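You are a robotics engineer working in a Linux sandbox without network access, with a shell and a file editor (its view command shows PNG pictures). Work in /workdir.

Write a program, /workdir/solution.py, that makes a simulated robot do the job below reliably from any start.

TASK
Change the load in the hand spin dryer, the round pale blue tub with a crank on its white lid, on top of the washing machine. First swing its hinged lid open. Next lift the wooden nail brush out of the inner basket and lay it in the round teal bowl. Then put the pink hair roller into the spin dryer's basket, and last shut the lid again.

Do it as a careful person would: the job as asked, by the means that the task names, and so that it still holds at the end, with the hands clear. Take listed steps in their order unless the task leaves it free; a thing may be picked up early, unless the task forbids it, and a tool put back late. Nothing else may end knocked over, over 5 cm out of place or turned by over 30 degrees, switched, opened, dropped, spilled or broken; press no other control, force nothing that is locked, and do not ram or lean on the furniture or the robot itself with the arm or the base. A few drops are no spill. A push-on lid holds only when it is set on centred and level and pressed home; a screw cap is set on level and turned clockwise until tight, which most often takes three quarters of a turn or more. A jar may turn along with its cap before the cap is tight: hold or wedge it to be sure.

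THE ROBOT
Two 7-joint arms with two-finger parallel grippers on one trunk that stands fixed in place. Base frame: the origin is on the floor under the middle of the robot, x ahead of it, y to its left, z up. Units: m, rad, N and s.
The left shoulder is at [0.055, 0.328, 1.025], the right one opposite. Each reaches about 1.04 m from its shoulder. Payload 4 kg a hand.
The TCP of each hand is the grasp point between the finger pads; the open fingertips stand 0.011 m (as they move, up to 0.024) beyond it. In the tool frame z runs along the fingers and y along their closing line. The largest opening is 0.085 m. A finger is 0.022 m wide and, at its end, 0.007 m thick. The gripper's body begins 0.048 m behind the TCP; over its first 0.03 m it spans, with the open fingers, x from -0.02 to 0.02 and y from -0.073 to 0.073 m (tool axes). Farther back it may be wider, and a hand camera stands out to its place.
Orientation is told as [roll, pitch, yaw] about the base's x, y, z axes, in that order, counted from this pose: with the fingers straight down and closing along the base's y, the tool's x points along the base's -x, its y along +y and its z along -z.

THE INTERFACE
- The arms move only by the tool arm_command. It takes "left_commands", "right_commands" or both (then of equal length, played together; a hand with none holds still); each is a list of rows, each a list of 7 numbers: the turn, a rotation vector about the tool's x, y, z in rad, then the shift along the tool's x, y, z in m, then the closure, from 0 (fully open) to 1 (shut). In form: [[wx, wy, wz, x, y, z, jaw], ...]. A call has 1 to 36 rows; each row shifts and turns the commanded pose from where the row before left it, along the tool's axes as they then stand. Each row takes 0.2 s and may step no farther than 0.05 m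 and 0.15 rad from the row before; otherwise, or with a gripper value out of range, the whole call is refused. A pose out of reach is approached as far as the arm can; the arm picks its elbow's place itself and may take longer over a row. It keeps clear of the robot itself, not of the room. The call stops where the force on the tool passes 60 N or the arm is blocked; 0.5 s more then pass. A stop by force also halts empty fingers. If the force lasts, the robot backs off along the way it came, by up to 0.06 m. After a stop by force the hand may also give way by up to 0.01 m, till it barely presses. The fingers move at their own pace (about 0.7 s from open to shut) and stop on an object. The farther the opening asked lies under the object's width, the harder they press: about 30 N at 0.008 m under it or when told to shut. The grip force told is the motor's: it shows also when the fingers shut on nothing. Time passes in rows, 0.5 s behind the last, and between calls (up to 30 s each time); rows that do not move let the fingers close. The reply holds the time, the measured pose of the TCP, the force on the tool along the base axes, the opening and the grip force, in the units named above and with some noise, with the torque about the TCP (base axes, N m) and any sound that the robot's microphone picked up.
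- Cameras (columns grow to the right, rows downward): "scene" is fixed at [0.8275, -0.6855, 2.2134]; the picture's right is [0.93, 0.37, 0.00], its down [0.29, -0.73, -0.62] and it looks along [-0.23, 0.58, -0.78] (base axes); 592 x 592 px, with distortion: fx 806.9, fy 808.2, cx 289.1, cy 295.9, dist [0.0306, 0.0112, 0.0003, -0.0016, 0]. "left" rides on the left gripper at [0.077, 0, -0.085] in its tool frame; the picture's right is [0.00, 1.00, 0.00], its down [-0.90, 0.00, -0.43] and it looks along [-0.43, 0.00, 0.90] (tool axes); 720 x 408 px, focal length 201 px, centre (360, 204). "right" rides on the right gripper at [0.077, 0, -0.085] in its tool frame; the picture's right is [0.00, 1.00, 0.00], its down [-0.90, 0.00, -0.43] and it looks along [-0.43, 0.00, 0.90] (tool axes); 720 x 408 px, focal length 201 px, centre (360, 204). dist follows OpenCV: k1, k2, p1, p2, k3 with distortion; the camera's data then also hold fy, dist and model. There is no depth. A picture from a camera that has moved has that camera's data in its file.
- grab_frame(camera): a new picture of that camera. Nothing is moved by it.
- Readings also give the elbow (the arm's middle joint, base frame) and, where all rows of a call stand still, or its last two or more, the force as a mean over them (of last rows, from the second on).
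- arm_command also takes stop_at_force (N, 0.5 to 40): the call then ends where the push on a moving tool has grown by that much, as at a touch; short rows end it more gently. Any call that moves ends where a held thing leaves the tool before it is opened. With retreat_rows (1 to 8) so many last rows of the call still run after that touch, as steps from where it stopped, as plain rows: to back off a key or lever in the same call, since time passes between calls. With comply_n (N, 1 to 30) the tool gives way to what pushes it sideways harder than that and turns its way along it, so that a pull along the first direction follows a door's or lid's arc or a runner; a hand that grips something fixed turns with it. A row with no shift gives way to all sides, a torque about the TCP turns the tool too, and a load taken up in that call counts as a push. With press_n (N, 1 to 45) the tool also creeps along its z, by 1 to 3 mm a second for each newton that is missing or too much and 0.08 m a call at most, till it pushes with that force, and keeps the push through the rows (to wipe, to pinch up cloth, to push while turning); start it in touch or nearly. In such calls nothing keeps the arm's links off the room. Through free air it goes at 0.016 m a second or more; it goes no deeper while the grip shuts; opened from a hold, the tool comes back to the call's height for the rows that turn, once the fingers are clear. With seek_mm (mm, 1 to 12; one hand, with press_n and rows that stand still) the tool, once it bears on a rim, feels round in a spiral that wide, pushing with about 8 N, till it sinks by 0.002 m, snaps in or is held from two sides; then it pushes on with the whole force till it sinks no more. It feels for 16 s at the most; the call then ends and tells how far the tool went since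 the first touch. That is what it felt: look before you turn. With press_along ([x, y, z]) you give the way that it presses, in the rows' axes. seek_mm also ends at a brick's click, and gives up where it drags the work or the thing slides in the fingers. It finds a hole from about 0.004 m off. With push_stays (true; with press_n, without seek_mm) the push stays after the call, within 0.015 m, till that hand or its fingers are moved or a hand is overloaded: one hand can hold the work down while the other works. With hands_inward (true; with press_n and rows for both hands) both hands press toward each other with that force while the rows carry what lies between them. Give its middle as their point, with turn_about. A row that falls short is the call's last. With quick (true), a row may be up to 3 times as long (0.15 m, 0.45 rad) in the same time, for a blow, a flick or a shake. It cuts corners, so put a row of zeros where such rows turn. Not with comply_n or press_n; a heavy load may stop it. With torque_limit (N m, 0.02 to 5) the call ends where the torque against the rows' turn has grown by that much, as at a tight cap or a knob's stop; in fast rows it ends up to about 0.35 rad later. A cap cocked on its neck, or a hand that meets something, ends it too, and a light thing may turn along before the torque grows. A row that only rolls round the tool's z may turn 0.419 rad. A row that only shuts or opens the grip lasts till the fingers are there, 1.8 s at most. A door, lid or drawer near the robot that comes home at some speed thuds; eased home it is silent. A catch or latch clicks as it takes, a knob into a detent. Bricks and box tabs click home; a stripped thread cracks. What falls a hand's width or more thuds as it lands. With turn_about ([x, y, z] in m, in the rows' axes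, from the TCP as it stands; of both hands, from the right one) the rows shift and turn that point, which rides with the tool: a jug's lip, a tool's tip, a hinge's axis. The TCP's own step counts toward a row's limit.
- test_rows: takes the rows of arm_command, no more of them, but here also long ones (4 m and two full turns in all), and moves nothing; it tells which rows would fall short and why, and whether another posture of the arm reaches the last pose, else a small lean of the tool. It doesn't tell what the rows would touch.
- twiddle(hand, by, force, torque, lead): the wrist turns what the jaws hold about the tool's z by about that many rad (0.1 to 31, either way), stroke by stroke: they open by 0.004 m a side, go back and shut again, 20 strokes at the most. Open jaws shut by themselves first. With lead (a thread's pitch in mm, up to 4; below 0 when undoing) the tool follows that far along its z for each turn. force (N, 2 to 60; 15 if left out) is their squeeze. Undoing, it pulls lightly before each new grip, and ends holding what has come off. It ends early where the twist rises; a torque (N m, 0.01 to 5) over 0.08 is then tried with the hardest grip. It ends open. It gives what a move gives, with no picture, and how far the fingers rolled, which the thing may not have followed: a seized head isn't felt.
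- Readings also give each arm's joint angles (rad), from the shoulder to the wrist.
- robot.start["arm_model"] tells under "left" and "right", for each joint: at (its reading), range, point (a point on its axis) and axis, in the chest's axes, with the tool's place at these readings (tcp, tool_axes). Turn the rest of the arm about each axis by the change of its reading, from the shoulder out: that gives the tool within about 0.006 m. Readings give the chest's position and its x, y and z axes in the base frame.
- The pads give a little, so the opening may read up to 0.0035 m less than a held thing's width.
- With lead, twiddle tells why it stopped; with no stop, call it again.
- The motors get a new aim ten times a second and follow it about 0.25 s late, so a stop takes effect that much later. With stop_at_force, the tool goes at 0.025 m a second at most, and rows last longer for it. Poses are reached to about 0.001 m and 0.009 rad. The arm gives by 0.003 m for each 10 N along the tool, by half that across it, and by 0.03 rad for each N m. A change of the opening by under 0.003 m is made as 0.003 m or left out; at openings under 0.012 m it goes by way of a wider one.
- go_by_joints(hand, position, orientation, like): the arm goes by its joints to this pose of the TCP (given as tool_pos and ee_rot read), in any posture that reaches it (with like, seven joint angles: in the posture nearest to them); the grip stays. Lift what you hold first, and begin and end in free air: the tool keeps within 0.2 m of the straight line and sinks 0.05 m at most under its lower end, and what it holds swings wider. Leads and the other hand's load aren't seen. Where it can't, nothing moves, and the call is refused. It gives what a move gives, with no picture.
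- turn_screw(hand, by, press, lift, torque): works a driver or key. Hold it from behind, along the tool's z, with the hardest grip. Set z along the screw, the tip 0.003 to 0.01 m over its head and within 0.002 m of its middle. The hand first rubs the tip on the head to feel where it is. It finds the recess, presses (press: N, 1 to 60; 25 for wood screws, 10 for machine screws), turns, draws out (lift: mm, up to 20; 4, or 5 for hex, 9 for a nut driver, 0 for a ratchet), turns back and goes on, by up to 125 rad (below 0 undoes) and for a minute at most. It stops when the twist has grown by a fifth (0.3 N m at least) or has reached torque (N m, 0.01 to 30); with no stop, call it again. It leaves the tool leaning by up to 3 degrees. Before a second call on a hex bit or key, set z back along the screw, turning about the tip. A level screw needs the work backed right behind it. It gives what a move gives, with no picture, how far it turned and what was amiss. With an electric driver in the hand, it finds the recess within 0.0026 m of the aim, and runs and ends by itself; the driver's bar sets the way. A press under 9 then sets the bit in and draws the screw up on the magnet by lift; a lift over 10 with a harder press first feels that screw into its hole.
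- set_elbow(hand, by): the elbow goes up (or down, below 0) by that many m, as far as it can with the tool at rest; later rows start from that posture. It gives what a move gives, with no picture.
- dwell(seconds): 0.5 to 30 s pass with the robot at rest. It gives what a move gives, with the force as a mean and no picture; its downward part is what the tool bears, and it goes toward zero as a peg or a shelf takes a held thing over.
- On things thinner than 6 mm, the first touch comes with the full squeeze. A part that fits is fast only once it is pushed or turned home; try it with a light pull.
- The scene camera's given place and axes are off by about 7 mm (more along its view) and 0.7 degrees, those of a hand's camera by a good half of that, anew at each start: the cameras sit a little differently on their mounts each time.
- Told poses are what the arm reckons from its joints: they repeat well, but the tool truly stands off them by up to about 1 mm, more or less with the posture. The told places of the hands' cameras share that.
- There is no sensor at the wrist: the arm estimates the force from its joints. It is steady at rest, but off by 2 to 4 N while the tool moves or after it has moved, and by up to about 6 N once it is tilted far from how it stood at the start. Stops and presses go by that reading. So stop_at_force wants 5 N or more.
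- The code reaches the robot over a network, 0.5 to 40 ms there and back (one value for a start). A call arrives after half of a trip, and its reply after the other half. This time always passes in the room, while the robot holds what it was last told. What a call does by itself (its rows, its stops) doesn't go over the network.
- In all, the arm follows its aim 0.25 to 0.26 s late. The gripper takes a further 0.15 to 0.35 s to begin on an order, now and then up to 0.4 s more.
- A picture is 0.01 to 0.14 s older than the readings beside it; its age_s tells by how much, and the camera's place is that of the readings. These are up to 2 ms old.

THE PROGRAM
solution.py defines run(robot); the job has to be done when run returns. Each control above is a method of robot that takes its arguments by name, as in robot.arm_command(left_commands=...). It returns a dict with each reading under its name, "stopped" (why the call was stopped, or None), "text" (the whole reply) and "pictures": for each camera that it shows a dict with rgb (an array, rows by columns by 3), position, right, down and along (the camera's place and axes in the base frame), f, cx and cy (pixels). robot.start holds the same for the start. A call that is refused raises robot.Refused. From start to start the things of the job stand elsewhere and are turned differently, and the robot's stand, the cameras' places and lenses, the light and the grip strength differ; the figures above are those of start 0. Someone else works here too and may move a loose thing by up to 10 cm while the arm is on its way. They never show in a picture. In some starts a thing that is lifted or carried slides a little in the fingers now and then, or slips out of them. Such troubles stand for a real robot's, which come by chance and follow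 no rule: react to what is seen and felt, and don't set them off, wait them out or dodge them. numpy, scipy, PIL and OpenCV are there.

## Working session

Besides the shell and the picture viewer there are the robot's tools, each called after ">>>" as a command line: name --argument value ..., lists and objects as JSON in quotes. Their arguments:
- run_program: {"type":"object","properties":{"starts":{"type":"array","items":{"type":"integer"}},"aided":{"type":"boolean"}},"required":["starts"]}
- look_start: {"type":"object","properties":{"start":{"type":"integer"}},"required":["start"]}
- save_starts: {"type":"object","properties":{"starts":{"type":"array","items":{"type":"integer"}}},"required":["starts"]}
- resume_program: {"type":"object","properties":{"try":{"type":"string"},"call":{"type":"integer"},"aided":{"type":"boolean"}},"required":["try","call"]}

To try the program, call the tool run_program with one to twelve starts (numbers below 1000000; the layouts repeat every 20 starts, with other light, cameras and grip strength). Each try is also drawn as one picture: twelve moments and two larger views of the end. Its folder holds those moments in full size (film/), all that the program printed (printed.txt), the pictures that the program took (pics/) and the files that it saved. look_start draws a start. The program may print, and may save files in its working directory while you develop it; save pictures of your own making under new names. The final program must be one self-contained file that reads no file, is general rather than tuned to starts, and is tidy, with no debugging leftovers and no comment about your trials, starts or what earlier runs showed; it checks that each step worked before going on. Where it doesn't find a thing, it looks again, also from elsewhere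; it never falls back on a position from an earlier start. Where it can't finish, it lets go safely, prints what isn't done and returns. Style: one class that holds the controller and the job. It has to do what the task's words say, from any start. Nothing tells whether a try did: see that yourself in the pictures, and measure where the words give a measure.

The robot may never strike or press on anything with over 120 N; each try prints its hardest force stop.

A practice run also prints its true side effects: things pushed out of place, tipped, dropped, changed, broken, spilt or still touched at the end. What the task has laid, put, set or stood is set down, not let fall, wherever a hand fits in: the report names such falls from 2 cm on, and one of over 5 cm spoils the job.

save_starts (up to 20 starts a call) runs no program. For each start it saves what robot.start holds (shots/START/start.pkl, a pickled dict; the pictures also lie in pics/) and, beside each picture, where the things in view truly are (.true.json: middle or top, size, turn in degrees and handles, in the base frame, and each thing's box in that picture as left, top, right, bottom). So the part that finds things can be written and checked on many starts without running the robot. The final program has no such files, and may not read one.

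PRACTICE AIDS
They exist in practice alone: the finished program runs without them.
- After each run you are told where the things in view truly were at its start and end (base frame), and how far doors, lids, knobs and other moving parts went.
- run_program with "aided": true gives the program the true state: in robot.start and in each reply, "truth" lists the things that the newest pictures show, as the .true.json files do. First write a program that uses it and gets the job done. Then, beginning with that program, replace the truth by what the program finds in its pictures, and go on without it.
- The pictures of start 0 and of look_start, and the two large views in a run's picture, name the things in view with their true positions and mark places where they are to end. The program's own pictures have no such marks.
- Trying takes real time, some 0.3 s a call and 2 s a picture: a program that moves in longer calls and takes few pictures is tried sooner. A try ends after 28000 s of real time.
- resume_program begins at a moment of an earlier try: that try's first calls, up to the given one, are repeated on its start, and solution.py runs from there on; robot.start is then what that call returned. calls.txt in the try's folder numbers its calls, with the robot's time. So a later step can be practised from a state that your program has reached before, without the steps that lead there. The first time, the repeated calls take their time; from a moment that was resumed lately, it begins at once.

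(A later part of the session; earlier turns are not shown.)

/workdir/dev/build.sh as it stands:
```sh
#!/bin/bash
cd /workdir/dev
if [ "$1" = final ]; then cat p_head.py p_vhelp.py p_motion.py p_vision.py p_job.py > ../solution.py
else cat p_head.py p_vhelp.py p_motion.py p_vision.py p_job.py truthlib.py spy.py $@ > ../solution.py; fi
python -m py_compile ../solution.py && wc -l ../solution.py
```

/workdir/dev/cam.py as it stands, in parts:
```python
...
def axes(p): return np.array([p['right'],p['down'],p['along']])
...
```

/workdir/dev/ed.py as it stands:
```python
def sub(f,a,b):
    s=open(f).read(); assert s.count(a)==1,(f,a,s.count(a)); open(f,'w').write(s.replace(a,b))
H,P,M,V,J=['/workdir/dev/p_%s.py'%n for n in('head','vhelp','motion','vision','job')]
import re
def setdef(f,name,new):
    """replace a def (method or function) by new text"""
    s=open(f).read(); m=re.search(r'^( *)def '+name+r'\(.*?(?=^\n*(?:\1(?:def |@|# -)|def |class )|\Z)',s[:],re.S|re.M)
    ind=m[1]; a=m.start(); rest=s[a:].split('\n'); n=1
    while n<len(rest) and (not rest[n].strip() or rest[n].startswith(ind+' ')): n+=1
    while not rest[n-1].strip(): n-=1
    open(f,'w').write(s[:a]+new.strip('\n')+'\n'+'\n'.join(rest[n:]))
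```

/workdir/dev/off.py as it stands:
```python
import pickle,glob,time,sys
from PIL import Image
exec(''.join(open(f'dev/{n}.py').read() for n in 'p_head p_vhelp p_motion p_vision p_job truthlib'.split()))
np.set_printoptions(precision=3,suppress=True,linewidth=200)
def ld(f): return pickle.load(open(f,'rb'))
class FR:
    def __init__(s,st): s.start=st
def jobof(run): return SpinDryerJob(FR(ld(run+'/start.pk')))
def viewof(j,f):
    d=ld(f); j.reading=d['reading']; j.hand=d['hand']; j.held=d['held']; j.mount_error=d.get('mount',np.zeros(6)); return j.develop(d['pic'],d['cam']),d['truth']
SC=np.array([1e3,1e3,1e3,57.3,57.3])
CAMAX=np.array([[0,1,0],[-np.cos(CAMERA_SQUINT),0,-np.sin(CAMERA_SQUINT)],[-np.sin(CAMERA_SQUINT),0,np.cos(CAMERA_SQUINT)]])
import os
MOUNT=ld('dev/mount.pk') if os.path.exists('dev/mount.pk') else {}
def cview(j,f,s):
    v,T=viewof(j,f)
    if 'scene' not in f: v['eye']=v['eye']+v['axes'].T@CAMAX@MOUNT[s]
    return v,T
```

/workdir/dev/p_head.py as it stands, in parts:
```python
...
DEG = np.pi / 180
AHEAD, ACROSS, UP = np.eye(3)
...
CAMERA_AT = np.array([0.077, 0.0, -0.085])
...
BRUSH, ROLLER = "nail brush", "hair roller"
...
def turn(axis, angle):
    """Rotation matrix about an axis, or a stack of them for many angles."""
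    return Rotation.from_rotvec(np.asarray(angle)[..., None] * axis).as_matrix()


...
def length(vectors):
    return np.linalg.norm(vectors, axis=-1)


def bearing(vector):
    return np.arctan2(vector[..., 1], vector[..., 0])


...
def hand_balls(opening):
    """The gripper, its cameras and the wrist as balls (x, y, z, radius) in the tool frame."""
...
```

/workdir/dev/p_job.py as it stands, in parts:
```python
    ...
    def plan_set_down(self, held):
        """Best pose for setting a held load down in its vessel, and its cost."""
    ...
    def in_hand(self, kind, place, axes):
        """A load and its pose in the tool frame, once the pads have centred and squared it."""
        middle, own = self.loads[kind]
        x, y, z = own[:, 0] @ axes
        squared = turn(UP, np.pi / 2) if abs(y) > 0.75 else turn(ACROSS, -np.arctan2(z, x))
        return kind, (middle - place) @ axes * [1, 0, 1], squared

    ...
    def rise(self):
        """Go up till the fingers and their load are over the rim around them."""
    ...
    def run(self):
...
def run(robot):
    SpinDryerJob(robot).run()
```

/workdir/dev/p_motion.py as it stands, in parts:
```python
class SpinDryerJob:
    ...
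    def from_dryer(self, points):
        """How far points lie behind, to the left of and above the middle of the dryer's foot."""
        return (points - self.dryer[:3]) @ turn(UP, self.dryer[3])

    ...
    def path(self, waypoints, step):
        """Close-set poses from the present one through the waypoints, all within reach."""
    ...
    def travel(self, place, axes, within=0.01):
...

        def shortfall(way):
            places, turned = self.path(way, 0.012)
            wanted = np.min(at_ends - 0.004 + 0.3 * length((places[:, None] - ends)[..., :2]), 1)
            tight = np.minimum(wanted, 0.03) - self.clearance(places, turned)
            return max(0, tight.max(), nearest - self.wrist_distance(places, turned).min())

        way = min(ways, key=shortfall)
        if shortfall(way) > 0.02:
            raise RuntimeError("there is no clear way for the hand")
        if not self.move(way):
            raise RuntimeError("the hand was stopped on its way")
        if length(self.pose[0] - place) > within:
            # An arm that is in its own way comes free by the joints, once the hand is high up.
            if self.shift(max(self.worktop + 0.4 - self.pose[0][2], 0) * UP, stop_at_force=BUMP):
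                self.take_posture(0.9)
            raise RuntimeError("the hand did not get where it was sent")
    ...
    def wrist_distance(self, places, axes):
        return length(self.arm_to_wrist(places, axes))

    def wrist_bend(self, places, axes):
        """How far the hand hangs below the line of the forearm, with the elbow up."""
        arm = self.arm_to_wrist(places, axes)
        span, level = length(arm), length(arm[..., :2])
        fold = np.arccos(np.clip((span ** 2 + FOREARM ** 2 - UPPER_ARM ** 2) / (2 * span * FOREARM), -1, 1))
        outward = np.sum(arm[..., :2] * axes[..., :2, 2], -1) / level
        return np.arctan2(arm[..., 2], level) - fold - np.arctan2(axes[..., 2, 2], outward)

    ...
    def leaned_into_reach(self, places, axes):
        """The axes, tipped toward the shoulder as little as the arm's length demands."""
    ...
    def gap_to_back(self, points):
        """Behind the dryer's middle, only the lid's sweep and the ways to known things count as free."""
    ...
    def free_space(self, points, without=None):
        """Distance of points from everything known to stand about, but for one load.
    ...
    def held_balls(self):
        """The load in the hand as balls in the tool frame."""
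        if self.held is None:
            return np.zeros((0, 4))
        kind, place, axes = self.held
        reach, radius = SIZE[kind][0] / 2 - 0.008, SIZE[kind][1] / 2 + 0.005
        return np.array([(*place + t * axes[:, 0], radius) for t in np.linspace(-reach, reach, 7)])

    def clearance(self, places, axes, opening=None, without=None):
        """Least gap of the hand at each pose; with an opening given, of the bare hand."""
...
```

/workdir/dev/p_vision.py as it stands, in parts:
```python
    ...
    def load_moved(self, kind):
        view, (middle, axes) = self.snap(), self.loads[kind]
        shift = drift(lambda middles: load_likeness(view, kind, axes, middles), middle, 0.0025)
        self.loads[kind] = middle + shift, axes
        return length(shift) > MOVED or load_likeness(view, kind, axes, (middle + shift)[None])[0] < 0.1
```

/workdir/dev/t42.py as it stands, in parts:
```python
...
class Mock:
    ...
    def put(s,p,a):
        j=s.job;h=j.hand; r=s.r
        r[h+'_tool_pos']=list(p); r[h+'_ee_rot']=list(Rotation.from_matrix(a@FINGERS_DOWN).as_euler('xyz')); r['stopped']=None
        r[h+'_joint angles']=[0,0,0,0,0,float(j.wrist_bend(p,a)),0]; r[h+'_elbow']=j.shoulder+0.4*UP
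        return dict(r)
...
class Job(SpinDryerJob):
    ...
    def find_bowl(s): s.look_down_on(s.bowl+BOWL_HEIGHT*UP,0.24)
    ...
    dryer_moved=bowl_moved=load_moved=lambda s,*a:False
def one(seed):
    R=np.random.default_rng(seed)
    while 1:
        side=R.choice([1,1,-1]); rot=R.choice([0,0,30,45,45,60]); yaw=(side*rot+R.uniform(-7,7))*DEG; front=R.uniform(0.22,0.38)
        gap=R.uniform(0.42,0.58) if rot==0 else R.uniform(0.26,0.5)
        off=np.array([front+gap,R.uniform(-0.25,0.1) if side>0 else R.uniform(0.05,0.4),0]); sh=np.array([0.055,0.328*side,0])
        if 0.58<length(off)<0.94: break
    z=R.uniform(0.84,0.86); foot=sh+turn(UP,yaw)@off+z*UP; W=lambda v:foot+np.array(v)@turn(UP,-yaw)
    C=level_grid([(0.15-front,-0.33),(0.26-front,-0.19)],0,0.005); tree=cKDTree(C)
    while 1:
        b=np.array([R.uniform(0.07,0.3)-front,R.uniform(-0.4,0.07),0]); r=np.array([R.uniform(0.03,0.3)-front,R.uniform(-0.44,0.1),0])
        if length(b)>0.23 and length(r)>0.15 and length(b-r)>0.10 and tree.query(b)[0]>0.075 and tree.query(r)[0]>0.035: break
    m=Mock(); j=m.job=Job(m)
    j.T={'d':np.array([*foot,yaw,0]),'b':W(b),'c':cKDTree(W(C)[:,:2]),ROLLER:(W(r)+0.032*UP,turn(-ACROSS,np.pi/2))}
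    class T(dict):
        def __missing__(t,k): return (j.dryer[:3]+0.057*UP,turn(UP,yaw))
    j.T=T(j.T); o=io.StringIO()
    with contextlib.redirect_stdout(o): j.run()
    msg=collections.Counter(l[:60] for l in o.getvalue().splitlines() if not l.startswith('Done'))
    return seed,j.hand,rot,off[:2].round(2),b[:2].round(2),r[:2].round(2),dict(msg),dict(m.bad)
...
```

View /workdir/dev/m.png

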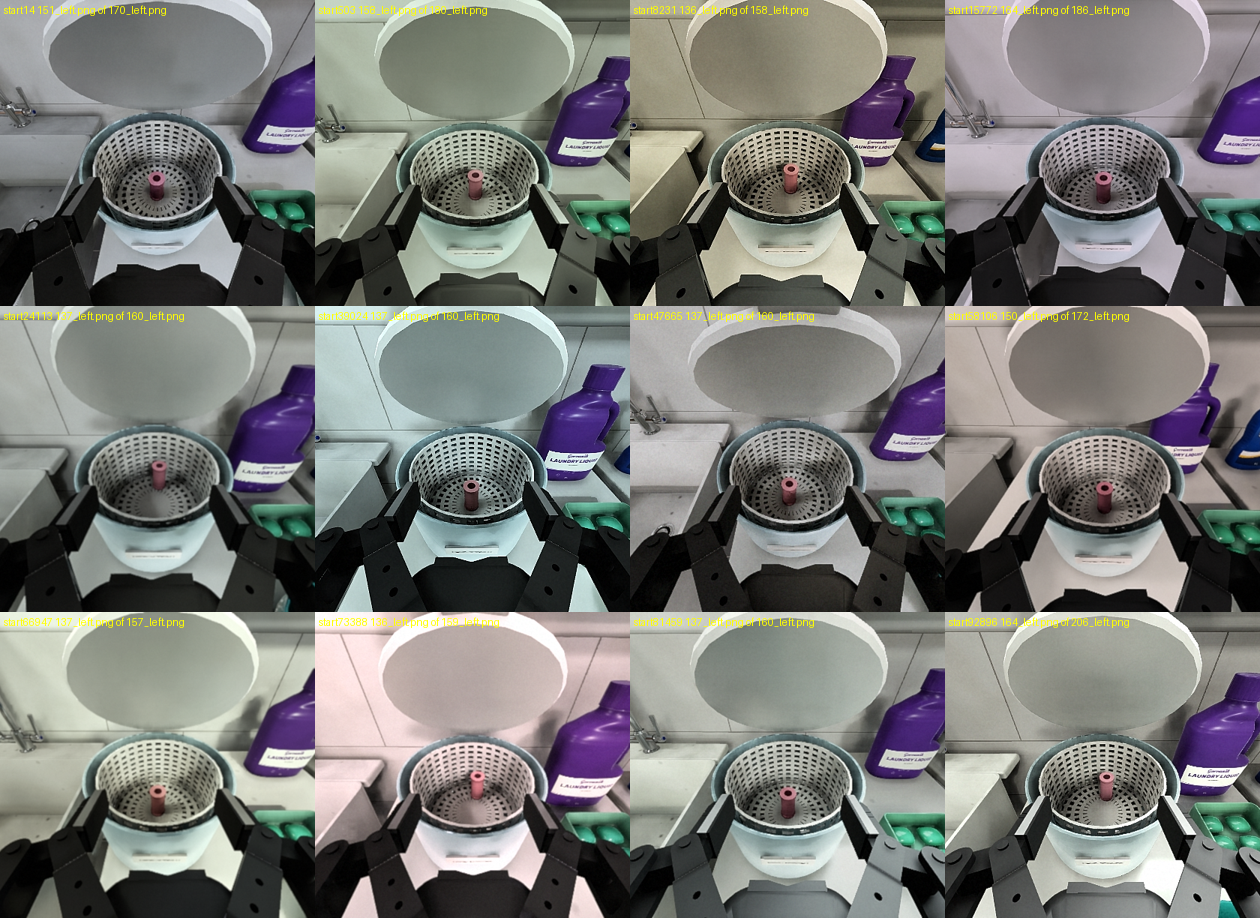

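View /workdir/runs/041_start15772/film.png

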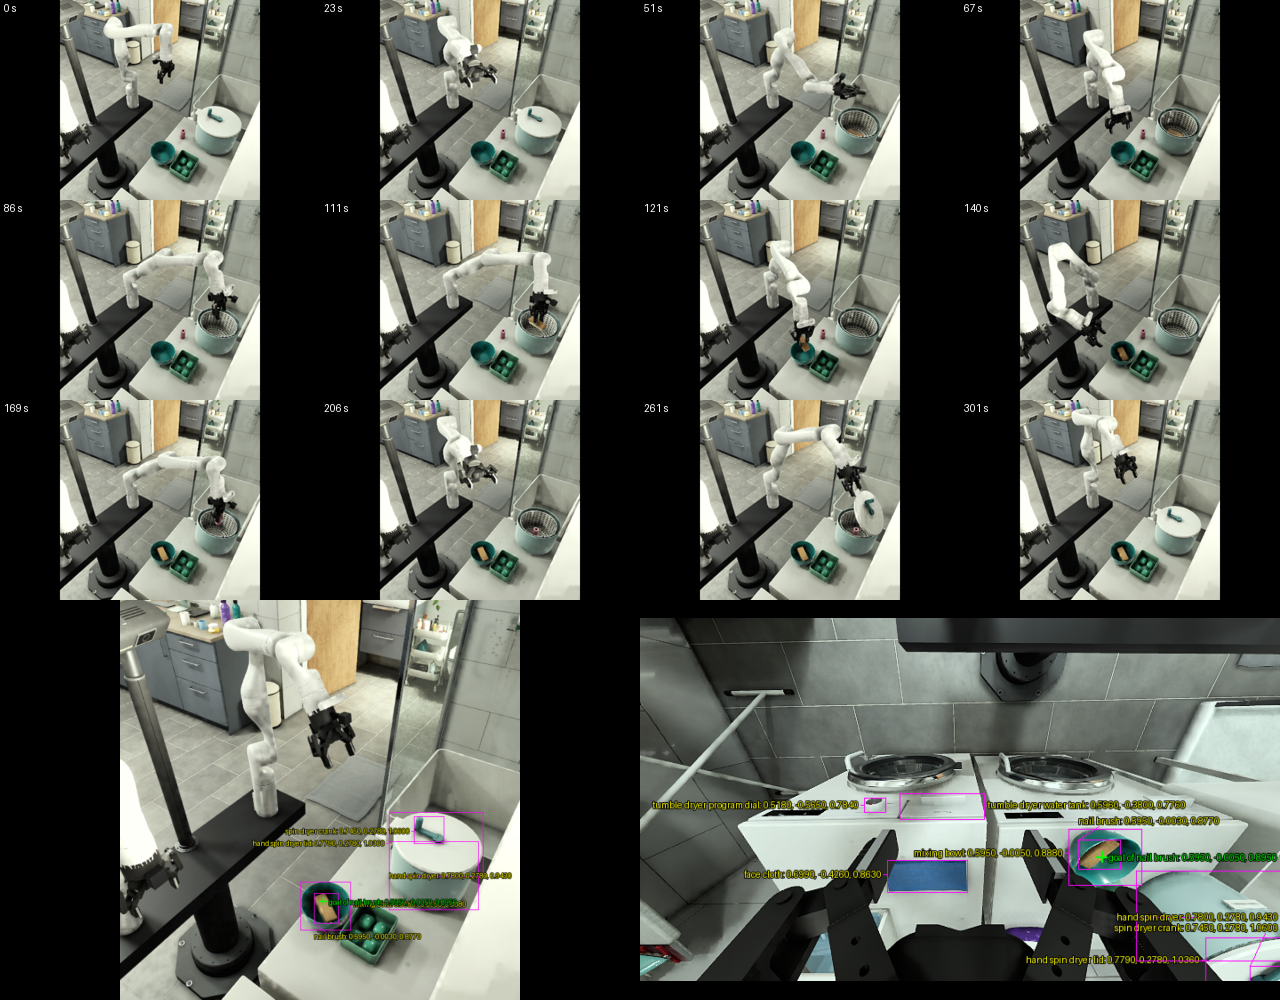

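```bash
cd /workdir && ls runs/041_start15772 runs/041_start15772/pics | tr '\n' ' ' | sed 's/[0-9]*_[a-z]*.json //g'; cat dev/spy.py | head -60; cat dev/truthlib.py | head -30
```

```text
runs/041_start15772: calls.txt film film.png pics printed.txt solution.py  runs/041_start15772/pics: 000_left.png 000_right.png 000_scene.png 004_left.png 006_left.png 009_left.png 011_left.png 017_left.png 020_left.png 030_left.png 032_left.png 038_left.png 039_scene.png 041_left.png 044_left.png 048_left.png 054_left.png 055_scene.png 057_left.png 059_left.png 063_left.png 066_left.png 068_left.png 077_left.png 078_scene.png 080_left.png 081_scene.png 083_left.png 084_scene.png 086_left.png 087_scene.png 094_left.png 096_left.png 097_scene.png 099_left.png 101_left.png 105_left.png 107_left.png 110_left.png 114_left.png 119_left.png 121_left.png 124_left.png 126_left.png 128_left.png 135_left.png 137_left.png 142_left.png 144_left.png 148_left.png 162_left.png 164_left.png 170_left.png 182_left.png 186_left.png 

import pickle, sys, contextlib, time, traceback
np.set_printoptions(precision=4, suppress=True, linewidth=200)
class Spy:
    def __init__(s, robot):
        s.r=robot; s.Refused=robot.Refused; s.T={}; s.n=0; s.calls=0; s.start=s.note(robot.start); s.job=None
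        pickle.dump(robot.start,open('start.pk','wb'))
    def note(s,r):
        for x in r.get('truth') or []: s.T[x['name']]=x
        return r
    def who(s):
        return '/'.join(f.name for f in traceback.extract_stack() if hasattr(SpinDryerJob,f.name) and f.name not in('run','play','move','snap','transfer','search','persist','snap_from_best','measure_dryer','measure_load','measure_bowl'))
    def state(s):
        T=s.T; o=''
        if 'hand spin dryer lid' in T: d=true_dryer(T); o+=f" D{d[:3].round(3)} {T['hand spin dryer lid']['now']}"
        for k,n in(('nail brush','N'),('hair roller','R'),('mixing bowl','B')):
            if k in T: o+=f" {n}{T[k]['centre']}"+(f"t{T[k].get('tilt')}" if T[k].get('tilt') else '')
        return o.replace(', ',' ')
    def log(s,r,extra=''):
        h=s.job.hand; s.calls+=1; s.note(r)
        z=(Rotation.from_euler('xyz',r[h+'_ee_rot']).as_matrix()@FINGERS_DOWN)[:,2]
        print(f"#{s.calls} {r['clock']} {s.who()} {extra} p{np.round(r[h+'_tool_pos'],3)} lean{np.degrees(np.arccos(-z[2])):.0f} F{np.round(r[h+'_ft_force'])} w{r[h+'_grip_width']} g{r[h+'_gripper_force']} |q{np.round(r[h+'_joint angles'],1)} e{np.round(r[h+'_elbow'],2)}|{s.state()}",'STOP '+r['stopped'] if r['stopped'] else '',*[f'{k}={v}' for k,v in r.items() if 'sound' in k or 'hear' in k or 'micro' in k])
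        return r
    def arm_command(s,**k): return s.log(s.r.arm_command(**k),f"n{len(k[s.job.hand+'_commands'])}")
    def go_by_joints(s,**k):
        try: return s.log(s.r.go_by_joints(**k))
        except s.Refused as e: print('Trying REFUSED',e); raise
    def set_elbow(s,**k): return s.log(s.r.set_elbow(**k),'raise_elbow')
    def dwell(s,**k): return s.log(s.r.dwell(**k))
    def grab_frame(s,camera):
        r=s.note(s.r.grab_frame(camera=camera)); s.calls+=1; j=s.job; tag=s.who().replace('/look_at','').replace('/look_down_on','').replace('/','-')
        pickle.dump(dict(pic=r['pictures'][camera],truth=dict(s.T),seen=[x['name'] for x in r.get('truth') or []],cam=camera,hand=j.hand,reading={k:v for k,v in {**j.reading,**r}.items() if k!='pictures'},mount=j.mount_error,held=j.held,dryer=None if j.dryer is None else j.dryer.copy(),bowl=j.bowl,loads=dict(j.loads)),open(f's{s.calls:03d}_{camera}_{tag}.pkl','wb'))
        return r
def run(robot):
    with open('log.txt','w',buffering=1) as f, contextlib.redirect_stdout(f):
        spy=Spy(robot); job=spy.job=SpinDryerJob(spy); t=time.process_time()
        def wrapm(name,after):
            fn=getattr(job,name)
            def g(*a,**k):
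                r=fn(*a,**k)
                try: print('  =',name,after(r,*a))
                except KeyError: print('  =',name,'(no truth)',r if name.endswith('moved') else (job.dryer if 'dryer' in name else job.bowl if 'bowl' in name else [(k,v[0],v[1][:,0]) for k,v in job.loads.items()]))
                return r
            setattr(job,name,g)
        wrapm('find_dryer',lambda r,*a:('err',((job.dryer-true_dryer(spy.T))*[1e3,1e3,1e3,57.3,57.3]).round(1)))
        wrapm('find_bowl',lambda r,*a:('err',((job.bowl-true_bowl(spy.T))*1e3).round(1)))
        wrapm('find_load',lambda r,k,*a:(k,'err',((job.loads[k][0]-true_load(spy.T,k)[0])*1e3).round(1),job.loads[k][1][:,0].round(2),true_load(spy.T,k)[1][:,0].round(2)))
        wrapm('plan_grasp',lambda r,k:(r[0] and (r[0][0]-job.loads[k][0],r[0][1][:,2].round(2)),r[1],'gap',np.array([r[2]])))
        wrapm('calibrate_camera',lambda r:(job.mount_error*[1e3,1e3,1e3,57.3,57.3,57.3]).round(2))
        def wrapf(name,after):
            fn=globals()[name]
            def g(*a,**k):
                r=fn(*a,**k); print('  ~',name,spy.who(),after(r,*a)); return r
            globals()[name]=g
        wrapf('drift',lambda r,l,st,p:((r[:2]*1e3).round(1),l(np.array([st,st+r])).round(2)))
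        wrapf('fit_dryer',lambda r,*a:(r[0],round(r[1],2)))
        wrapf('fit_load',lambda r,*a:(r[0][0],r[0][1][:,0].round(2),r[0][1][2,2].round(1),round(r[1],2)))
        job.run(); print('cpu',time.process_time()-t)
    for l in open('log.txt'):
def true_dryer(T):
    L=T['hand spin dryer lid']; P=np.array(L['pivot']); H=np.array(L['handles'][0])
    yaw=np.arctan2(P[1]-H[1],P[0]-H[0]) if L['now']<60 else np.arctan2(-L['axis'][0],L['axis'][1])
    return np.array([P[0]-0.124*np.cos(yaw),P[1]-0.124*np.sin(yaw),P[2]-0.175,yaw,np.radians(L['now'])])
def true_bowl(T):
    b=T['mixing bowl']; return np.array([*b['centre'][:2],b['foot_top_z'][0]])
def true_load(T,kind):
    t=T[kind]; c=np.array(t['centre']); h=t['foot_top_z'][1]-t['foot_top_z'][0]
    if kind==ROLLER and h>0.055: return c,turn(ACROSS,-np.pi/2)
    return c,turn(UP,np.radians(t['yaw']))
```

```bash
cd /workdir && dev/build.sh
```

```text
1429 ../solution.py
```

>>> run_program --starts '[15772]' --aided true

```text
start 15772: the program ran to its end; ended at 265 s after 134 calls; force stops 0; side effects: none; picture: runs/042_start15772/film.png
truly, at the start (base frame, m): hand spin dryer lid middle [0.781, 0.279, 1.036], turned to -0.0 degrees (shut 0.0, open 100.0); mixing bowl middle [0.595, -0.005, 0.888], turned 1.0 degrees; hair roller middle [0.615, 0.188, 0.89], turned 67.0 degrees; spin dryer crank middle [0.747, 0.279, 1.06], turned to 0.0 degrees (shut 0.0, open 360.0); tumble dryer water tank middle [0.596, -0.38, 0.776], slid to 0.0 (shut 0.0, open 0.2); face cloth middle [0.699, -0.426, 0.863], its own corners [[0.645, -0.538, 0.861], [0.65, -0.538, 0.867], [0.647, -0.318, 0.866], [0.642, -0.318, 0.861]], 53% lying open; washing machine soap drawer middle [0.611, 0.248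, 0.777], slid to 0.0 (shut 0.0, open 0.2); tumble dryer program dial middle [0.518, -0.565, 0.784], turned to -0.0 degrees (shut 0.0, open 315.0)
truly, at the end (base frame, m): hand spin dryer lid middle [0.78, 0.278, 1.036], turned to -0.0 degrees (shut 0.0, open 100.0); nail brush middle [0.593, -0.004, 0.877], turned -31.0 degrees; mixing bowl middle [0.595, -0.005, 0.888], turned 1.0 degrees; spin dryer crank middle [0.745, 0.277, 1.06], turned to 0.0 degrees (shut 0.0, open 360.0); tumble dryer water tank middle [0.596, -0.38, 0.776], slid to 0.0 (shut 0.0, open 0.2); face cloth middle [0.699, -0.426, 0.863], its own corners [[0.645, -0.538, 0.861], [0.65, -0.538, 0.867], [0.647, -0.318, 0.866], [0.642, -0.318, 0.861]], 53% lying open; hand spin dryer middle [0.78, 0.278, 0.943], turned -89.0 degrees; tumble dryer program dial middle [0.518, -0.565, 0.784], turned to -0.0 degrees (shut 0.0, open 315.0)
truly, parts that move: hand spin dryer lid turns from 0 (shut) to 100 (open) degrees: -0 at the start, -0 to 95.1 on the way, -0 at the end; spin dryer crank turns from 0 (shut) to 360 (open) degrees: 0 at the start, 0 to 0 on the way, 0 at the end; tumble dryer water tank slides from 0 (shut) to 200 (open) mm: 0 at the start, 0 to 0 on the way, 0 at the end; washing machine soap drawer slides from 0 (shut) to 200 (open) mm: 0 at the start, 0 to 0 on the way, 0 at the end; tumble dryer program dial turns from 0 (shut) to 315 (open) degrees: -0 at the start, -0 to -0 on the way, -0 at the end; washing machine program dial turns from 0 (shut) to 315 (open) degrees: -0 at the start, -0 to -0 on the way, -0 at the end; spin dryer basket turns from 0 (shut) to 360 (open) degrees: -0 at the start, -0 to 0.9 on the way, 0.9 at the end; spin dryer basket turns from 0 (shut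) to 360 (open) degrees: -0 at the start, -0 to 0.9 on the way, 0.8 at the end
```

```bash
cd /workdir && cp dev/bak4/solution_final_039.py solution.py; cat runs/041_start15772/pics/068_left.json; echo; ls runs/042_start15772/*.pkl | xargs -n1 basename | tr '\n' ' '; python - <<'E'
from PIL import Image,ImageDraw
d='runs/041_start15772/pics/'
n=['044','048','057','059','066','068','077','114','119','121','124','126']
o=Image.new('RGB',(315*4,306*3))
for i,k in enumerate(n):
    im=Image.open(d+k+'_left.png').convert('RGB').crop((150,0,570,408)).resize((315,306)); ImageDraw.Draw(im).text((4,4),k,fill=(255,255,0)); o.paste(im,(315*(i%4),306*(i//4)))
o.save('dev/m.png')
E
```

```text
{"position": [0.838, 0.2455, 1.0425], "right": [-0.3693, -0.8739, 0.3163], "down": [-0.9152, 0.401, 0.0395], "along": [-0.1613, -0.275, -0.9479], "f": 201.0, "cx": 360.0, "cy": 204.0, "age_s": 0.099}
s003_left_calibrate_camera.pkl s005_left_calibrate_camera.pkl s007_left_calibrate_camera.pkl s009_left_open_lid-find_dryer.pkl s013_left_open_lid-find_dryer.pkl s016_left_open_lid-watch-dryer_moved.pkl s023_left_open_lid-find_dryer.pkl s025_left_open_lid-find_dryer.pkl s029_left_find_bowl.pkl s030_scene_find_bowl.pkl s032_left_find_load.pkl s034_left_find_load.pkl s037_left_pick_up-descend-watch-load_moved.pkl s039_left_pick_up-descend-watch-load_moved.pkl s041_left_pick_up-descend-watch-load_moved.pkl s045_left_set_down-descend-watch-bowl_moved.pkl s046_scene_set_down-descend-watch-bowl_moved.pkl s048_left_set_down-descend-watch-bowl_moved.pkl s049_scene_set_down-descend-watch-bowl_moved.pkl s051_left_set_down-descend-watch-bowl_moved.pkl s052_scene_set_down-descend-watch-bowl_moved.pkl s058_left_look_down_on.pkl s060_left_look_down_on.pkl s061_scene_find_load.pkl s063_left_find_load.pkl s065_left_find_load.pkl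 s068_left_pick_up-descend-watch-load_moved.pkl s070_left_pick_up-descend-watch-load_moved.pkl s072_left_pick_up-descend-watch-load_moved.pkl s076_left_set_down-descend-watch-dryer_moved.pkl s078_left_set_down-descend-watch-dryer_moved.pkl s080_left_set_down-descend-watch-dryer_moved.pkl s086_left_look_down_on.pkl s088_left_look_down_on.pkl s092_left_shut_lid-find_dryer.pkl s094_left_shut_lid-find_dryer.pkl s097_left_shut_lid-reach_for_tab-watch-dryer_moved.pkl s110_left_shut_lid-find_dryer.pkl s112_left_shut_lid-find_dryer.pkl s117_left_shut_lid-reach_for_tab-watch-dryer_moved.pkl s127_left_shut_lid-find_dryer.pkl s131_left_shut_lid-find_dryer.pkl 
```

View /workdir/dev/m.png

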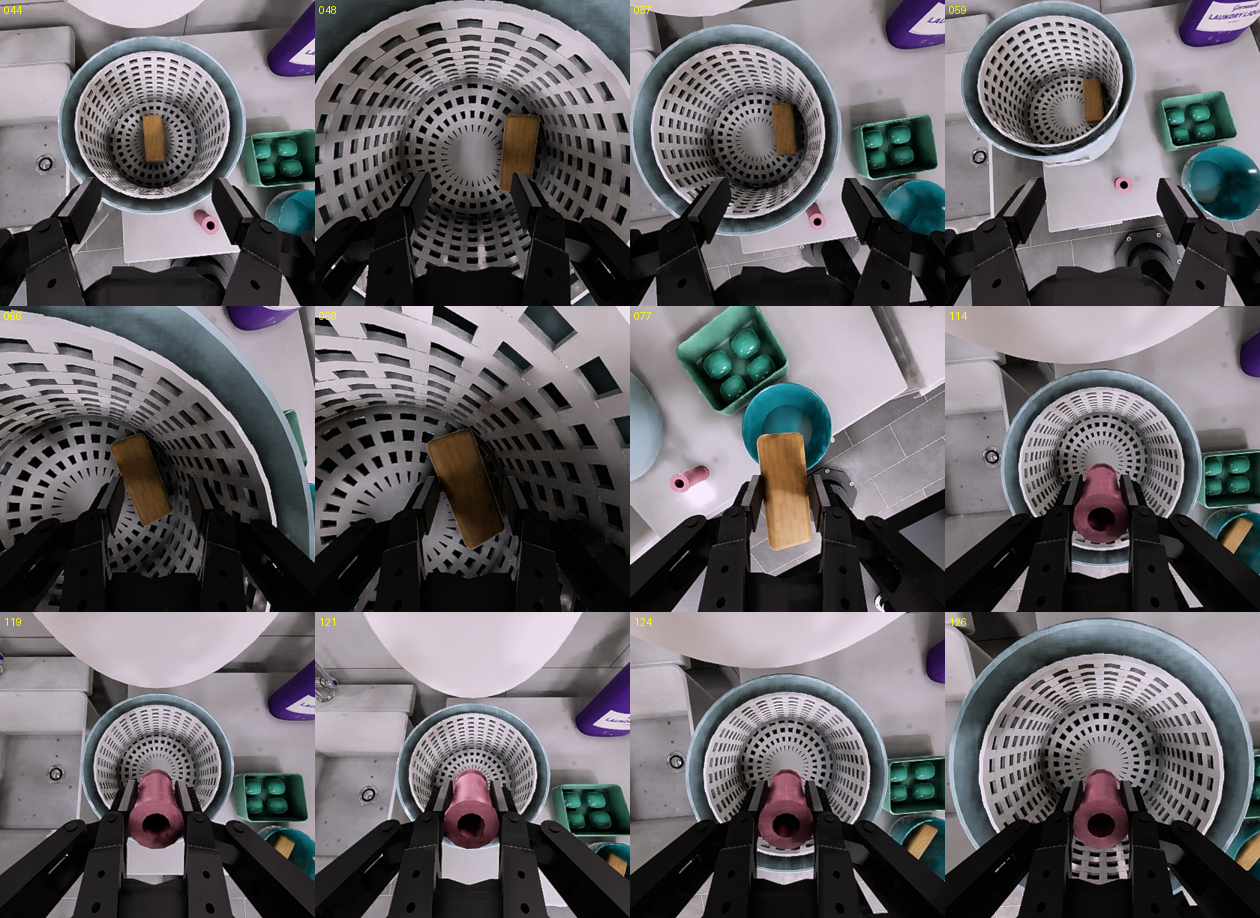

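```bash
cd /workdir && cat > dev/t43.py <<'E'
src=open('/workdir/dev/t42.py').read().split('def one(')[0]
exec(src)
import json
def pose(k):
    c=json.load(open(f'runs/041_start15772/pics/{k}_left.json')); A=np.array([c['right'],c['down'],c['along']]).T@CAMAX
    A=Rotation.from_matrix(A).as_matrix(); return np.array(c['position'])-A@CAMERA_AT,A
d=ld('runs/042_start15772/s037_left_pick_up-descend-watch-load_moved.pkl')
m=Mock(); j=m.job=Job(m); j.hand='left'; j.dryer=d['dryer']; j.bowl=d['bowl']; j.kind=BRUSH
p,a=pose('068'); print(p,a[:,2],j.dryer)
j.loads[BRUSH]=(p+a[:,2]*0.012,np.eye(3)); j.opening=0.018; m.r['left_grip_width']=0.038
j.reading=m.put(p,a); j.held=j.in_hand(BRUSH,p,a); del j.loads[BRUSH]
j.rise(); p,a=j.pose; print('risen',p,a[:,2],j.wrist_distance(p,a),j.wrist_bend(p,a)/DEG,j.clearance(p[None],a[None]))
def dbg(place,axes,within=0.01):
    print('to',place,axes[:,2],j.wrist_bend(place,axes)/DEG,j.clearance(place[None],axes[None]))
    here,now=j.pose
    ways = [[(place, axes)]];names=['direct']
    for back, height in itertools.product((0, 0.1, 0.2), (0, 0.14, 0.19, 0.23, 0.27, 0.32)):
        level = max(j.worktop + height, min(here[2], place[2]))
        over = [np.array([*p[:2], max(p[2], level)]) for p in (here, place)]
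        middle = (over[0] + over[1]) / 2 - back * j.front @ AHEAD
        half_turned = Rotation.from_matrix([now, axes]).mean().as_matrix()
        ways.append([(over[0], now), (middle, half_turned), (over[1], axes), (place, axes)]);names.append((back,height))
    ends = np.array([here, place]); at_ends = j.clearance(ends, j.leaned_into_reach(ends, np.array([now, axes])))
    for n,way in zip(names,ways):
        places, turned = j.path(way, 0.012)
        wanted = np.min(at_ends - 0.004 + 0.3 * length((places[:, None] - ends)[..., :2]), 1)
        c=j.clearance(places, turned); tight = np.minimum(wanted, 0.03) - c; i=tight.argmax()
        balls=np.vstack([hand_balls(j.width), j.held_balls()]); pts=places[i]+balls[:,:3]@turned[i].T; g=j.free_space(pts)-balls[:,3]; k=g.argmin()
        print(n,round(tight.max(),4),i,len(places),c[i].round(4),balls[k],j.from_dryer(pts[k]),(j.gap_to_back(pts[k])-balls[k,3]).round(4))
j.travel=dbg
j.find_bowl()
print('setdown'); ps,_=j.plan_set_down(j.held); dbg(ps[0]+0.1*UP,ps[1])
E
python dev/t43.py
```

```text
[0.79  0.228 0.94 ] [ 0.248 -0.421 -0.872] [0.784 0.278 0.859 0.02  1.669]
risen [0.79  0.228 1.094] [ 0.303 -0.423 -0.854] 0.7240000000179478 87.65999032584986 [0.023]
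to [0.551 0.02  1.057] [ 0.22  -0.136 -0.966] 67.10179050957188 [0.103]
direct 0.0152 6 27 0.0148 [-0.038 -0.     0.001  0.024] [-0.09  -0.091  0.209] 0.1023
(0, 0) 0.0153 7 30 0.0147 [-0.038 -0.     0.001  0.024] [-0.088 -0.089  0.21 ] 0.1013
(0, 0.14) 0.0153 7 30 0.0147 [-0.038 -0.     0.001  0.024] [-0.088 -0.089  0.21 ] 0.1013
(0, 0.19) 0.0153 7 30 0.0147 [-0.038 -0.     0.001  0.024] [-0.088 -0.089  0.21 ] 0.1013
(0, 0.23) 0.0074 6 32 0.0226 [-0.038 -0.     0.001  0.024] [-0.08  -0.082  0.218] 0.0977
(0, 0.27) 0.0231 5 38 0.0065 [ 0.062 -0.028 -0.148  0.022] [ 0.002 -0.004  0.417] 0.0065
(0, 0.32) 0.0453 8 47 -0.0225 [ 0.078  0.    -0.099  0.021] [ 0.022 -0.03   0.441] -0.0225
(0.1, 0) 0.0126 7 32 0.0174 [-0.038 -0.     0.001  0.024] [-0.101 -0.072  0.212] 0.1212
(0.1, 0.14) 0.0126 7 32 0.0174 [-0.038 -0.     0.001  0.024] [-0.101 -0.072  0.212] 0.1212
(0.1, 0.19) 0.0126 7 32 0.0174 [-0.038 -0.     0.001  0.024] [-0.101 -0.072  0.212] 0.1212
(0.1, 0.23) 0.0074 6 34 0.0226 [-0.038 -0.     0.001  0.024] [-0.091 -0.068  0.218] 0.1152
(0.1, 0.27) 0.0207 4 40 0.0057 [ 0.062 -0.028 -0.148  0.022] [0.006 0.011 0.415] 0.0057
(0.1, 0.32) 0.0443 8 49 -0.0214 [ 0.078  0.    -0.099  0.021] [ 0.02  -0.027  0.44 ] -0.0214
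(0.2, 0) 0.0112 7 43 0.0188 [-0.038 -0.     0.001  0.024] [-0.105 -0.063  0.214] 0.1295
(0.2, 0.14) 0.0112 7 43 0.0188 [-0.038 -0.     0.001  0.024] [-0.105 -0.063  0.214] 0.1295
(0.2, 0.19) 0.0112 7 43 0.0188 [-0.038 -0.     0.001  0.024] [-0.105 -0.063  0.214] 0.1295
(0.2, 0.23) 0.0073 7 44 0.0227 [-0.038 -0.     0.001  0.024] [-0.105 -0.063  0.218] 0.1295
(0.2, 0.27) 0.0204 2 49 -0.001 [ 0.062  0.    -0.148  0.022] [0.007 0.001 0.422] -0.001
(0.2, 0.32) 0.0438 8 58 -0.0208 [ 0.078  0.    -0.099  0.021] [ 0.02  -0.026  0.44 ] -0.0208
setdown
to [ 0.595 -0.007  1.001] [ 0.059 -0.037 -0.998] 84.03979874412138 [0.044]
direct 0.0283 6 27 0.0017 [-0.038 -0.     0.001  0.024] [-0.08  -0.097  0.196] 0.0898
(0, 0) 0.0281 8 30 0.0019 [-0.025 -0.     0.005  0.024] [-0.073 -0.109  0.195] 0.0788
(0, 0.14) 0.0281 8 30 0.0019 [-0.025 -0.     0.005  0.024] [-0.073 -0.109  0.195] 0.0788
(0, 0.19) 0.0179 7 32 0.0121 [0.038 0.    0.023 0.024] [-0.01  -0.132  0.215] 0.0121
(0, 0.23) 0.0179 7 35 0.0121 [0.038 0.    0.023 0.024] [-0.01  -0.132  0.226] 0.0121
(0, 0.27) 0.0249 5 40 0.0051 [ 0.062 -0.028 -0.148  0.022] [ 0.004 -0.01   0.417] 0.0051
(0, 0.32) 0.0456 8 49 -0.0227 [ 0.078  0.    -0.099  0.021] [ 0.022 -0.032  0.441] -0.0227
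(0.1, 0) 0.0215 7 33 0.0085 [-0.038 -0.     0.001  0.024] [-0.098 -0.078  0.203] 0.115
(0.1, 0.14) 0.0215 7 33 0.0085 [-0.038 -0.     0.001  0.024] [-0.098 -0.078  0.203] 0.115
(0.1, 0.19) 0.0131 7 36 0.0169 [-0.038 -0.     0.001  0.024] [-0.098 -0.078  0.212] 0.115
(0.1, 0.23) 0.0064 6 39 0.0236 [-0.038 -0.     0.001  0.024] [-0.088 -0.073  0.219] 0.1097
(0.1, 0.27) 0.0212 5 44 0.0086 [ 0.062 -0.028 -0.148  0.022] [-0.     0.001  0.416] 0.0086
(0.1, 0.32) 0.0446 8 53 -0.0217 [ 0.078  0.    -0.099  0.021] [ 0.021 -0.028  0.44 ] -0.0217
(0.2, 0) 0.0178 7 43 0.0122 [-0.038 -0.     0.001  0.024] [-0.106 -0.068  0.207] 0.1271
(0.2, 0.14) 0.0178 7 43 0.0122 [-0.038 -0.     0.001  0.024] [-0.106 -0.068  0.207] 0.1271
(0.2, 0.19) 0.0115 7 47 0.0185 [-0.038 -0.     0.001  0.024] [-0.106 -0.068  0.213] 0.1271
(0.2, 0.23) 0.0066 6 49 0.0234 [-0.038 -0.     0.001  0.024] [-0.095 -0.064  0.218] 0.1203
(0.2, 0.27) 0.0204 2 54 -0.001 [ 0.062  0.    -0.148  0.022] [0.007 0.001 0.422] -0.001
(0.2, 0.32) 0.044 8 63 -0.0211 [ 0.078  0.    -0.099  0.021] [ 0.02  -0.026  0.44 ] -0.0211
```

```bash
cd /workdir && nproc && cat > dev/t44.py <<'E'
src=open('/workdir/dev/t42.py').read().split('def one(')[0]
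exec(src)
import warnings; warnings.simplefilter('ignore')
# dryer x y yaw(deg), bowl xy, roller xy
L=[(.742,.341,3,.564,.051,.563,.305),(.761,.207,-3,.556,-.064,.53,.286),(.787,-.006,-7,.564,-.262,.557,.012),(.778,.192,0,.587,-.088,.627,.178),(.8,.247,4,.588,-.047,.634,.168),(.772,.244,-1,.574,-.033,.645,.08),(.791,.167,4,.619,-.127,.578,.138),(.737,.292,3,.56,.002,.555,-.105),(.901,.216,3,.681,-.088,.671,.048),(.848,.263,3,.629,-.041,.618,.095),(.805,.175,-3,.596,-.093,.595,.178),(.822,.208,-3,.614,-.061,.63,.107),(.744,.125,1,.558,-.16,.574,.067),(.781,.279,1,.595,-.005,.615,.188),(.863,.091,-6,.637,-.106,.533,-.099),(.798,.312,3,.623,.021,.57,.301),(.917,.104,-4,.663,-.038,.794,-.049),(.575,.722,41,.496,.442,.596,.527),(.76,.326,4,.588,-.046,.562,.18)]
class Job2(Job):
    def slide(s,k,by):
        super().slide(k,by); s.T[k]=(s.T[k][0]+by,s.T[k][1])
    def find_load(s,k):
        if k not in s.T: s.T[k]=(s.dryer[:3]+s.off,s.ax)
        super().find_load(k)
def one(seed):
    R=np.random.default_rng(seed); l=L[seed%len(L)]; z=R.uniform(0.84,0.862); yaw=l[2]*DEG
    foot=np.array([l[0],l[1],z]); W=lambda v:foot+np.array(v)@turn(UP,-yaw)
    m=Mock(); j=m.job=Job2(m)
    while 1:
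        j.off=np.array([*R.uniform(-0.06,0.06,2),0.057]); j.ax=turn(UP,yaw+(R.uniform(-1.57,1.57) if seed%2 else R.normal()*0.15))
        cs=np.array([(x*0.0475,y*0.019,0) for x in(-1,1) for y in(-1,1)])@j.ax.T+j.off
        if 0.075<length(cs[:,:2]).max()<0.09: break
    j.T={'d':np.array([*foot,yaw,0]),'b':np.array([l[3],l[4],z]),'c':None,ROLLER:(np.array([l[5],l[6],z+0.032]),turn(-ACROSS,np.pi/2))}
    o=io.StringIO()
    with contextlib.redirect_stdout(o): j.run()
    msg=collections.Counter(l[:60] for l in o.getvalue().splitlines() if not l.startswith('Done') and 'slid' not in l)
    return seed,l[:2],j.off[:2].round(3),round(bearing(j.ax[:,0])/DEG),dict(msg),{k:v for k,v in m.bad.items() if v>13 or 'travel' in k}
if __name__=='__main__':
    from multiprocessing import Pool
    seeds=range(int(sys.argv[1]),int(sys.argv[2])) if len(sys.argv)==3 else map(int,sys.argv[1].split(','))
    n=0
    for r in Pool(2).imap(one,seeds):
        n+=1
        if r[-1] or r[-2]: print(*r,flush=True)
    print(n,'cases')
E
timeout 560 python dev/t44.py 0 114 | cut -c1-260
```

```text
2
34 (0.798, 0.312) [-0.013  0.051] 10 {'Trying again: there is no clear way for the hand.': 12, 'Giving up: too many attempts have failed. Not done: lay the ': 1} {}
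114 cases
```

```bash
cd /workdir && python - <<'E'
exec(open('dev/ed.py').read())
sub(M,"""        ways = [[(place, axes)]]
        for back, height in itertools.product((0, 0.1, 0.2), (0, 0.14, 0.19, 0.23, 0.27, 0.32)):
            level = max(self.worktop + height, min(here[2], place[2]))
            over = [np.array([*p[:2], max(p[2], level)]) for p in (here, place)]
            middle = (over[0] + over[1]) / 2 - back * self.front @ AHEAD
            half_turned = Rotation.from_matrix([now, axes]).mean().as_matrix()
""","""        ahead, half_turned = self.front @ AHEAD, Rotation.from_matrix([now, axes]).mean().as_matrix()
        ways, heights = [[(place, axes)]], (0, 0.14, 0.19, 0.23, 0.27, 0.32)
        for slant, back, height in itertools.product((0, 0.04), (0, 0.1, 0.2), heights):
            level = max(self.worktop + height, min(here[2], place[2]))
            over = [np.array([*p[:2], max(p[2], level)]) - slant * ahead for p in (here, place)]
            middle = (over[0] + over[1]) / 2 - back * ahead
""")
E
sed -i 's/r\[-1\]\[0\]>0.014/r[-1][0]>0.011/' dev/t44.py
timeout 575 python dev/t44.py 0 90 | cut -c1-260
```

```text
1 (0.761, 0.207) [-0.023 -0.009] 56 {} {} (np.float64(0.0111), 'set_down/descend/travel/travel', array([-0.236,  0.067,  0.125]), np.float64(0.006))
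4 (0.8, 0.247) [ 0.02  -0.044] 17 {} {} (np.float64(0.0148), 'set_down/descend/travel/travel', array([ 0.014, -0.042,  0.235]), np.float64(0.013))
7 (0.737, 0.292) [ 0.021 -0.024] 70 {} {} (np.float64(0.0126), 'set_down/descend/travel/travel', array([-0.203, -0.385,  0.125]), np.float64(0.016))
12 (0.744, 0.125) [-0.018 -0.032] -4 {} {} (np.float64(0.0129), 'set_down/descend/travel/travel', array([-0.003, -0.031,  0.235]), np.float64(0.011))
17 (0.575, 0.722) [-0.034 -0.014] 28 {} {} (np.float64(0.0122), 'set_down/descend/travel/travel', array([-0.114, -0.161,  0.125]), np.float64(0.015))
18 (0.76, 0.326) [ 0.026 -0.026] -6 {} {} (np.float64(0.0129), 'set_down/descend/travel/travel', array([-0.209, -0.131,  0.125]), np.float64(0.014))
20 (0.761, 0.207) [-0.005 -0.045] 0 {} {} (np.float64(0.0158), 'set_down/descend/travel/travel', array([-0.003, -0.042,  0.235]), np.float64(0.014))
26 (0.737, 0.292) [0.038 0.006] 2 {} {} (np.float64(0.0126), 'set_down/descend/travel/travel', array([-0.203, -0.385,  0.125]), np.float64(0.016))
32 (0.781, 0.279) [0.021 0.04 ] -8 {} {} (np.float64(0.0152), 'set_down/descend/travel/travel', array([0.018, 0.036, 0.235]), np.float64(0.015))
36 (0.575, 0.722) [-0.036 -0.002] 44 {} {} (np.float64(0.0131), 'set_down/descend/travel/travel', array([-0.114, -0.161,  0.125]), np.float64(0.016))
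37 (0.76, 0.326) [-0.026  0.025] -74 {} {} (np.float64(0.0129), 'set_down/descend/travel/travel', array([-0.209, -0.131,  0.125]), np.float64(0.014))
39 (0.761, 0.207) [0.01  0.035] -66 {} {} (np.float64(0.0112), 'set_down/descend/travel/travel', array([-0.236,  0.067,  0.125]), np.float64(0.006))
41 (0.778, 0.192) [0.028 0.043] -29 {} {} (np.float64(0.0159), 'set_down/descend/travel/travel', array([0.025, 0.041, 0.235]), np.float64(0.014))
43 (0.772, 0.244) [ 0.01  -0.033] 44 {} {} (np.float64(0.0129), 'set_down/descend/travel/travel', array([ 0.015, -0.026,  0.235]), np.float64(0.017))
45 (0.737, 0.292) [0.003 0.032] 59 {} {} (np.float64(0.0126), 'set_down/descend/travel/travel', array([-0.203, -0.385,  0.125]), np.float64(0.016))
55 (0.575, 0.722) [-0.001  0.03 ] 78 {} {} (np.float64(0.0122), 'set_down/descend/travel/travel', array([-0.114, -0.161,  0.125]), np.float64(0.015))
56 (0.76, 0.326) [-0.018 -0.036] 0 {} {} (np.float64(0.014), 'set_down/descend/travel/travel', array([-0.013, -0.031,  0.235]), np.float64(0.014))
57 (0.742, 0.341) [-0.004  0.041] -26 {} {} (np.float64(0.0117), 'set_down/descend/travel/travel', array([-0.004,  0.038,  0.235]), np.float64(0.018))
58 (0.761, 0.207) [-0.035  0.003] -2 {} {} (np.float64(0.0121), 'set_down/descend/travel/travel', array([-0.236,  0.067,  0.125]), np.float64(0.006))
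62 (0.772, 0.244) [0.017 0.042] -8 {} {} (np.float64(0.0162), 'set_down/descend/travel/travel', array([0.014, 0.039, 0.235]), np.float64(0.014))
64 (0.737, 0.292) [ 0.003 -0.052] 8 {} {} (np.float64(0.0126), 'set_down/descend/travel/travel', array([-0.203, -0.385,  0.125]), np.float64(0.015))
70 (0.781, 0.279) [ 0.027 -0.021] -3 {} {} (np.float64(0.0122), 'set_down/descend/travel/travel', array([ 0.023, -0.02 ,  0.235]), np.float64(0.018))
72 (0.798, 0.312) [ 0.026 -0.023] 12 {} {} (np.float64(0.0126), 'set_down/descend/travel/travel', array([ 0.021, -0.023,  0.235]), np.float64(0.01))
74 (0.575, 0.722) [ 0.001 -0.033] 52 {} {} (np.float64(0.0122), 'set_down/descend/travel/travel', array([-0.114, -0.161,  0.125]), np.float64(0.015))
75 (0.76, 0.326) [ 0.033 -0.007] 88 {} {} (np.float64(0.0129), 'set_down/descend/travel/travel', array([-0.209, -0.131,  0.125]), np.float64(0.014))
77 (0.761, 0.207) [ 0.006 -0.031] -33 {} {} (np.float64(0.0121), 'set_down/descend/travel/travel', array([ 0.006, -0.027,  0.235]), np.float64(0.018))
83 (0.737, 0.292) [-0.019 -0.03 ] 73 {} {} (np.float64(0.0126), 'set_down/descend/travel/travel', array([-0.203, -0.385,  0.125]), np.float64(0.016))
88 (0.744, 0.125) [0.024 0.023] 5 {} {} (np.float64(0.0116), 'set_down/descend/travel/travel', array([0.022, 0.02 , 0.235]), np.float64(0.018))
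90 cases
```

```bash
cd /workdir && python - <<'E'
exec(open('dev/ed.py').read())
sub(M,"def shortfall(way):","def shortfall(way, room=0.03):")
sub(M,"tight = np.minimum(wanted, 0.03) -","tight = np.minimum(wanted, room) -")
sub(M,"if shortfall(way) > 0.02:","if shortfall(way, room=0.02) > 0.02:")
s=open('dev/t44.py').read()
s=s.replace("v=f.f_locals['shortfall'](way)","v=f.f_locals['shortfall'](way,0.02)").replace("r[-1][0]>0.011","r[-1][0]>0.0125")
open('dev/t44.py','w').write(s)
E
sed -n '/def travel/,/def mind_posture/p' dev/p_motion.py
(python dev/t44.py 34 35; python dev/t44.py 114 342; python dev/t42.py 0 60 2>/dev/null) > dev/o5.txt 2>&1 &
sleep 570; cut -c1-240 dev/o5.txt
```

```text
    def travel(self, place, axes, within=0.01):
        """Go to a pose through free air, by the lowest way that keeps clear of everything."""
        self.mind_posture(place, axes)
        here, now = self.pose
        ahead, half_turned = self.front @ AHEAD, Rotation.from_matrix([now, axes]).mean().as_matrix()
        ways, heights = [[(place, axes)]], (0, 0.14, 0.19, 0.23, 0.27, 0.32)
        for slant, back, height in itertools.product((0, 0.04), (0, 0.1, 0.2), heights):
            level = max(self.worktop + height, min(here[2], place[2]))
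            over = [np.array([*p[:2], max(p[2], level)]) - slant * ahead for p in (here, place)]
            middle = (over[0] + over[1]) / 2 - back * ahead
            ways.append([(over[0], now), (middle, half_turned), (over[1], axes), (place, axes)])
        ends = np.array([here, place])
        at_ends = self.clearance(ends, self.leaned_into_reach(ends, np.array([now, axes])))
        nearest = min(WRIST_NEAR, self.wrist_distance(here, now))

        def shortfall(way, room=0.03):
            places, turned = self.path(way, 0.012)
            wanted = np.min(at_ends - 0.004 + 0.3 * length((places[:, None] - ends)[..., :2]), 1)
            tight = np.minimum(wanted, room) - self.clearance(places, turned)
            return max(0, tight.max(), nearest - self.wrist_distance(places, turned).min())

        way = min(ways, key=shortfall)
        if shortfall(way, room=0.02) > 0.02:
            raise RuntimeError("there is no clear way for the hand")
        if not self.move(way):
            raise RuntimeError("the hand was stopped on its way")
        if length(self.pose[0] - place) > within:
            # An arm that is in its own way comes free by the joints, once the hand is high up.
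            if self.shift(max(self.worktop + 0.4 - self.pose[0][2], 0) * UP, stop_at_force=BUMP):
                self.take_posture(0.9)
            raise RuntimeError("the hand did not get where it was sent")

    def mind_posture(self, place, axes):
1 cases
172 (0.761, 0.207) [ 0.007 -0.041] -5 {} {} (np.float64(0.0128), 'set_down/descend/travel/travel', array([-0.236,  0.067,  0.125]), np.float64(0.005))
179 (0.901, 0.216) [ 0.045 -0.013] 85 {'Giving up: too many attempts have failed. Not done: lay the ': 1} {} (0,)
223 (0.863, 0.091) [-0.008 -0.037] 70 {'Giving up: too many attempts have failed. Not done: lay the ': 1} {} (0,)
```

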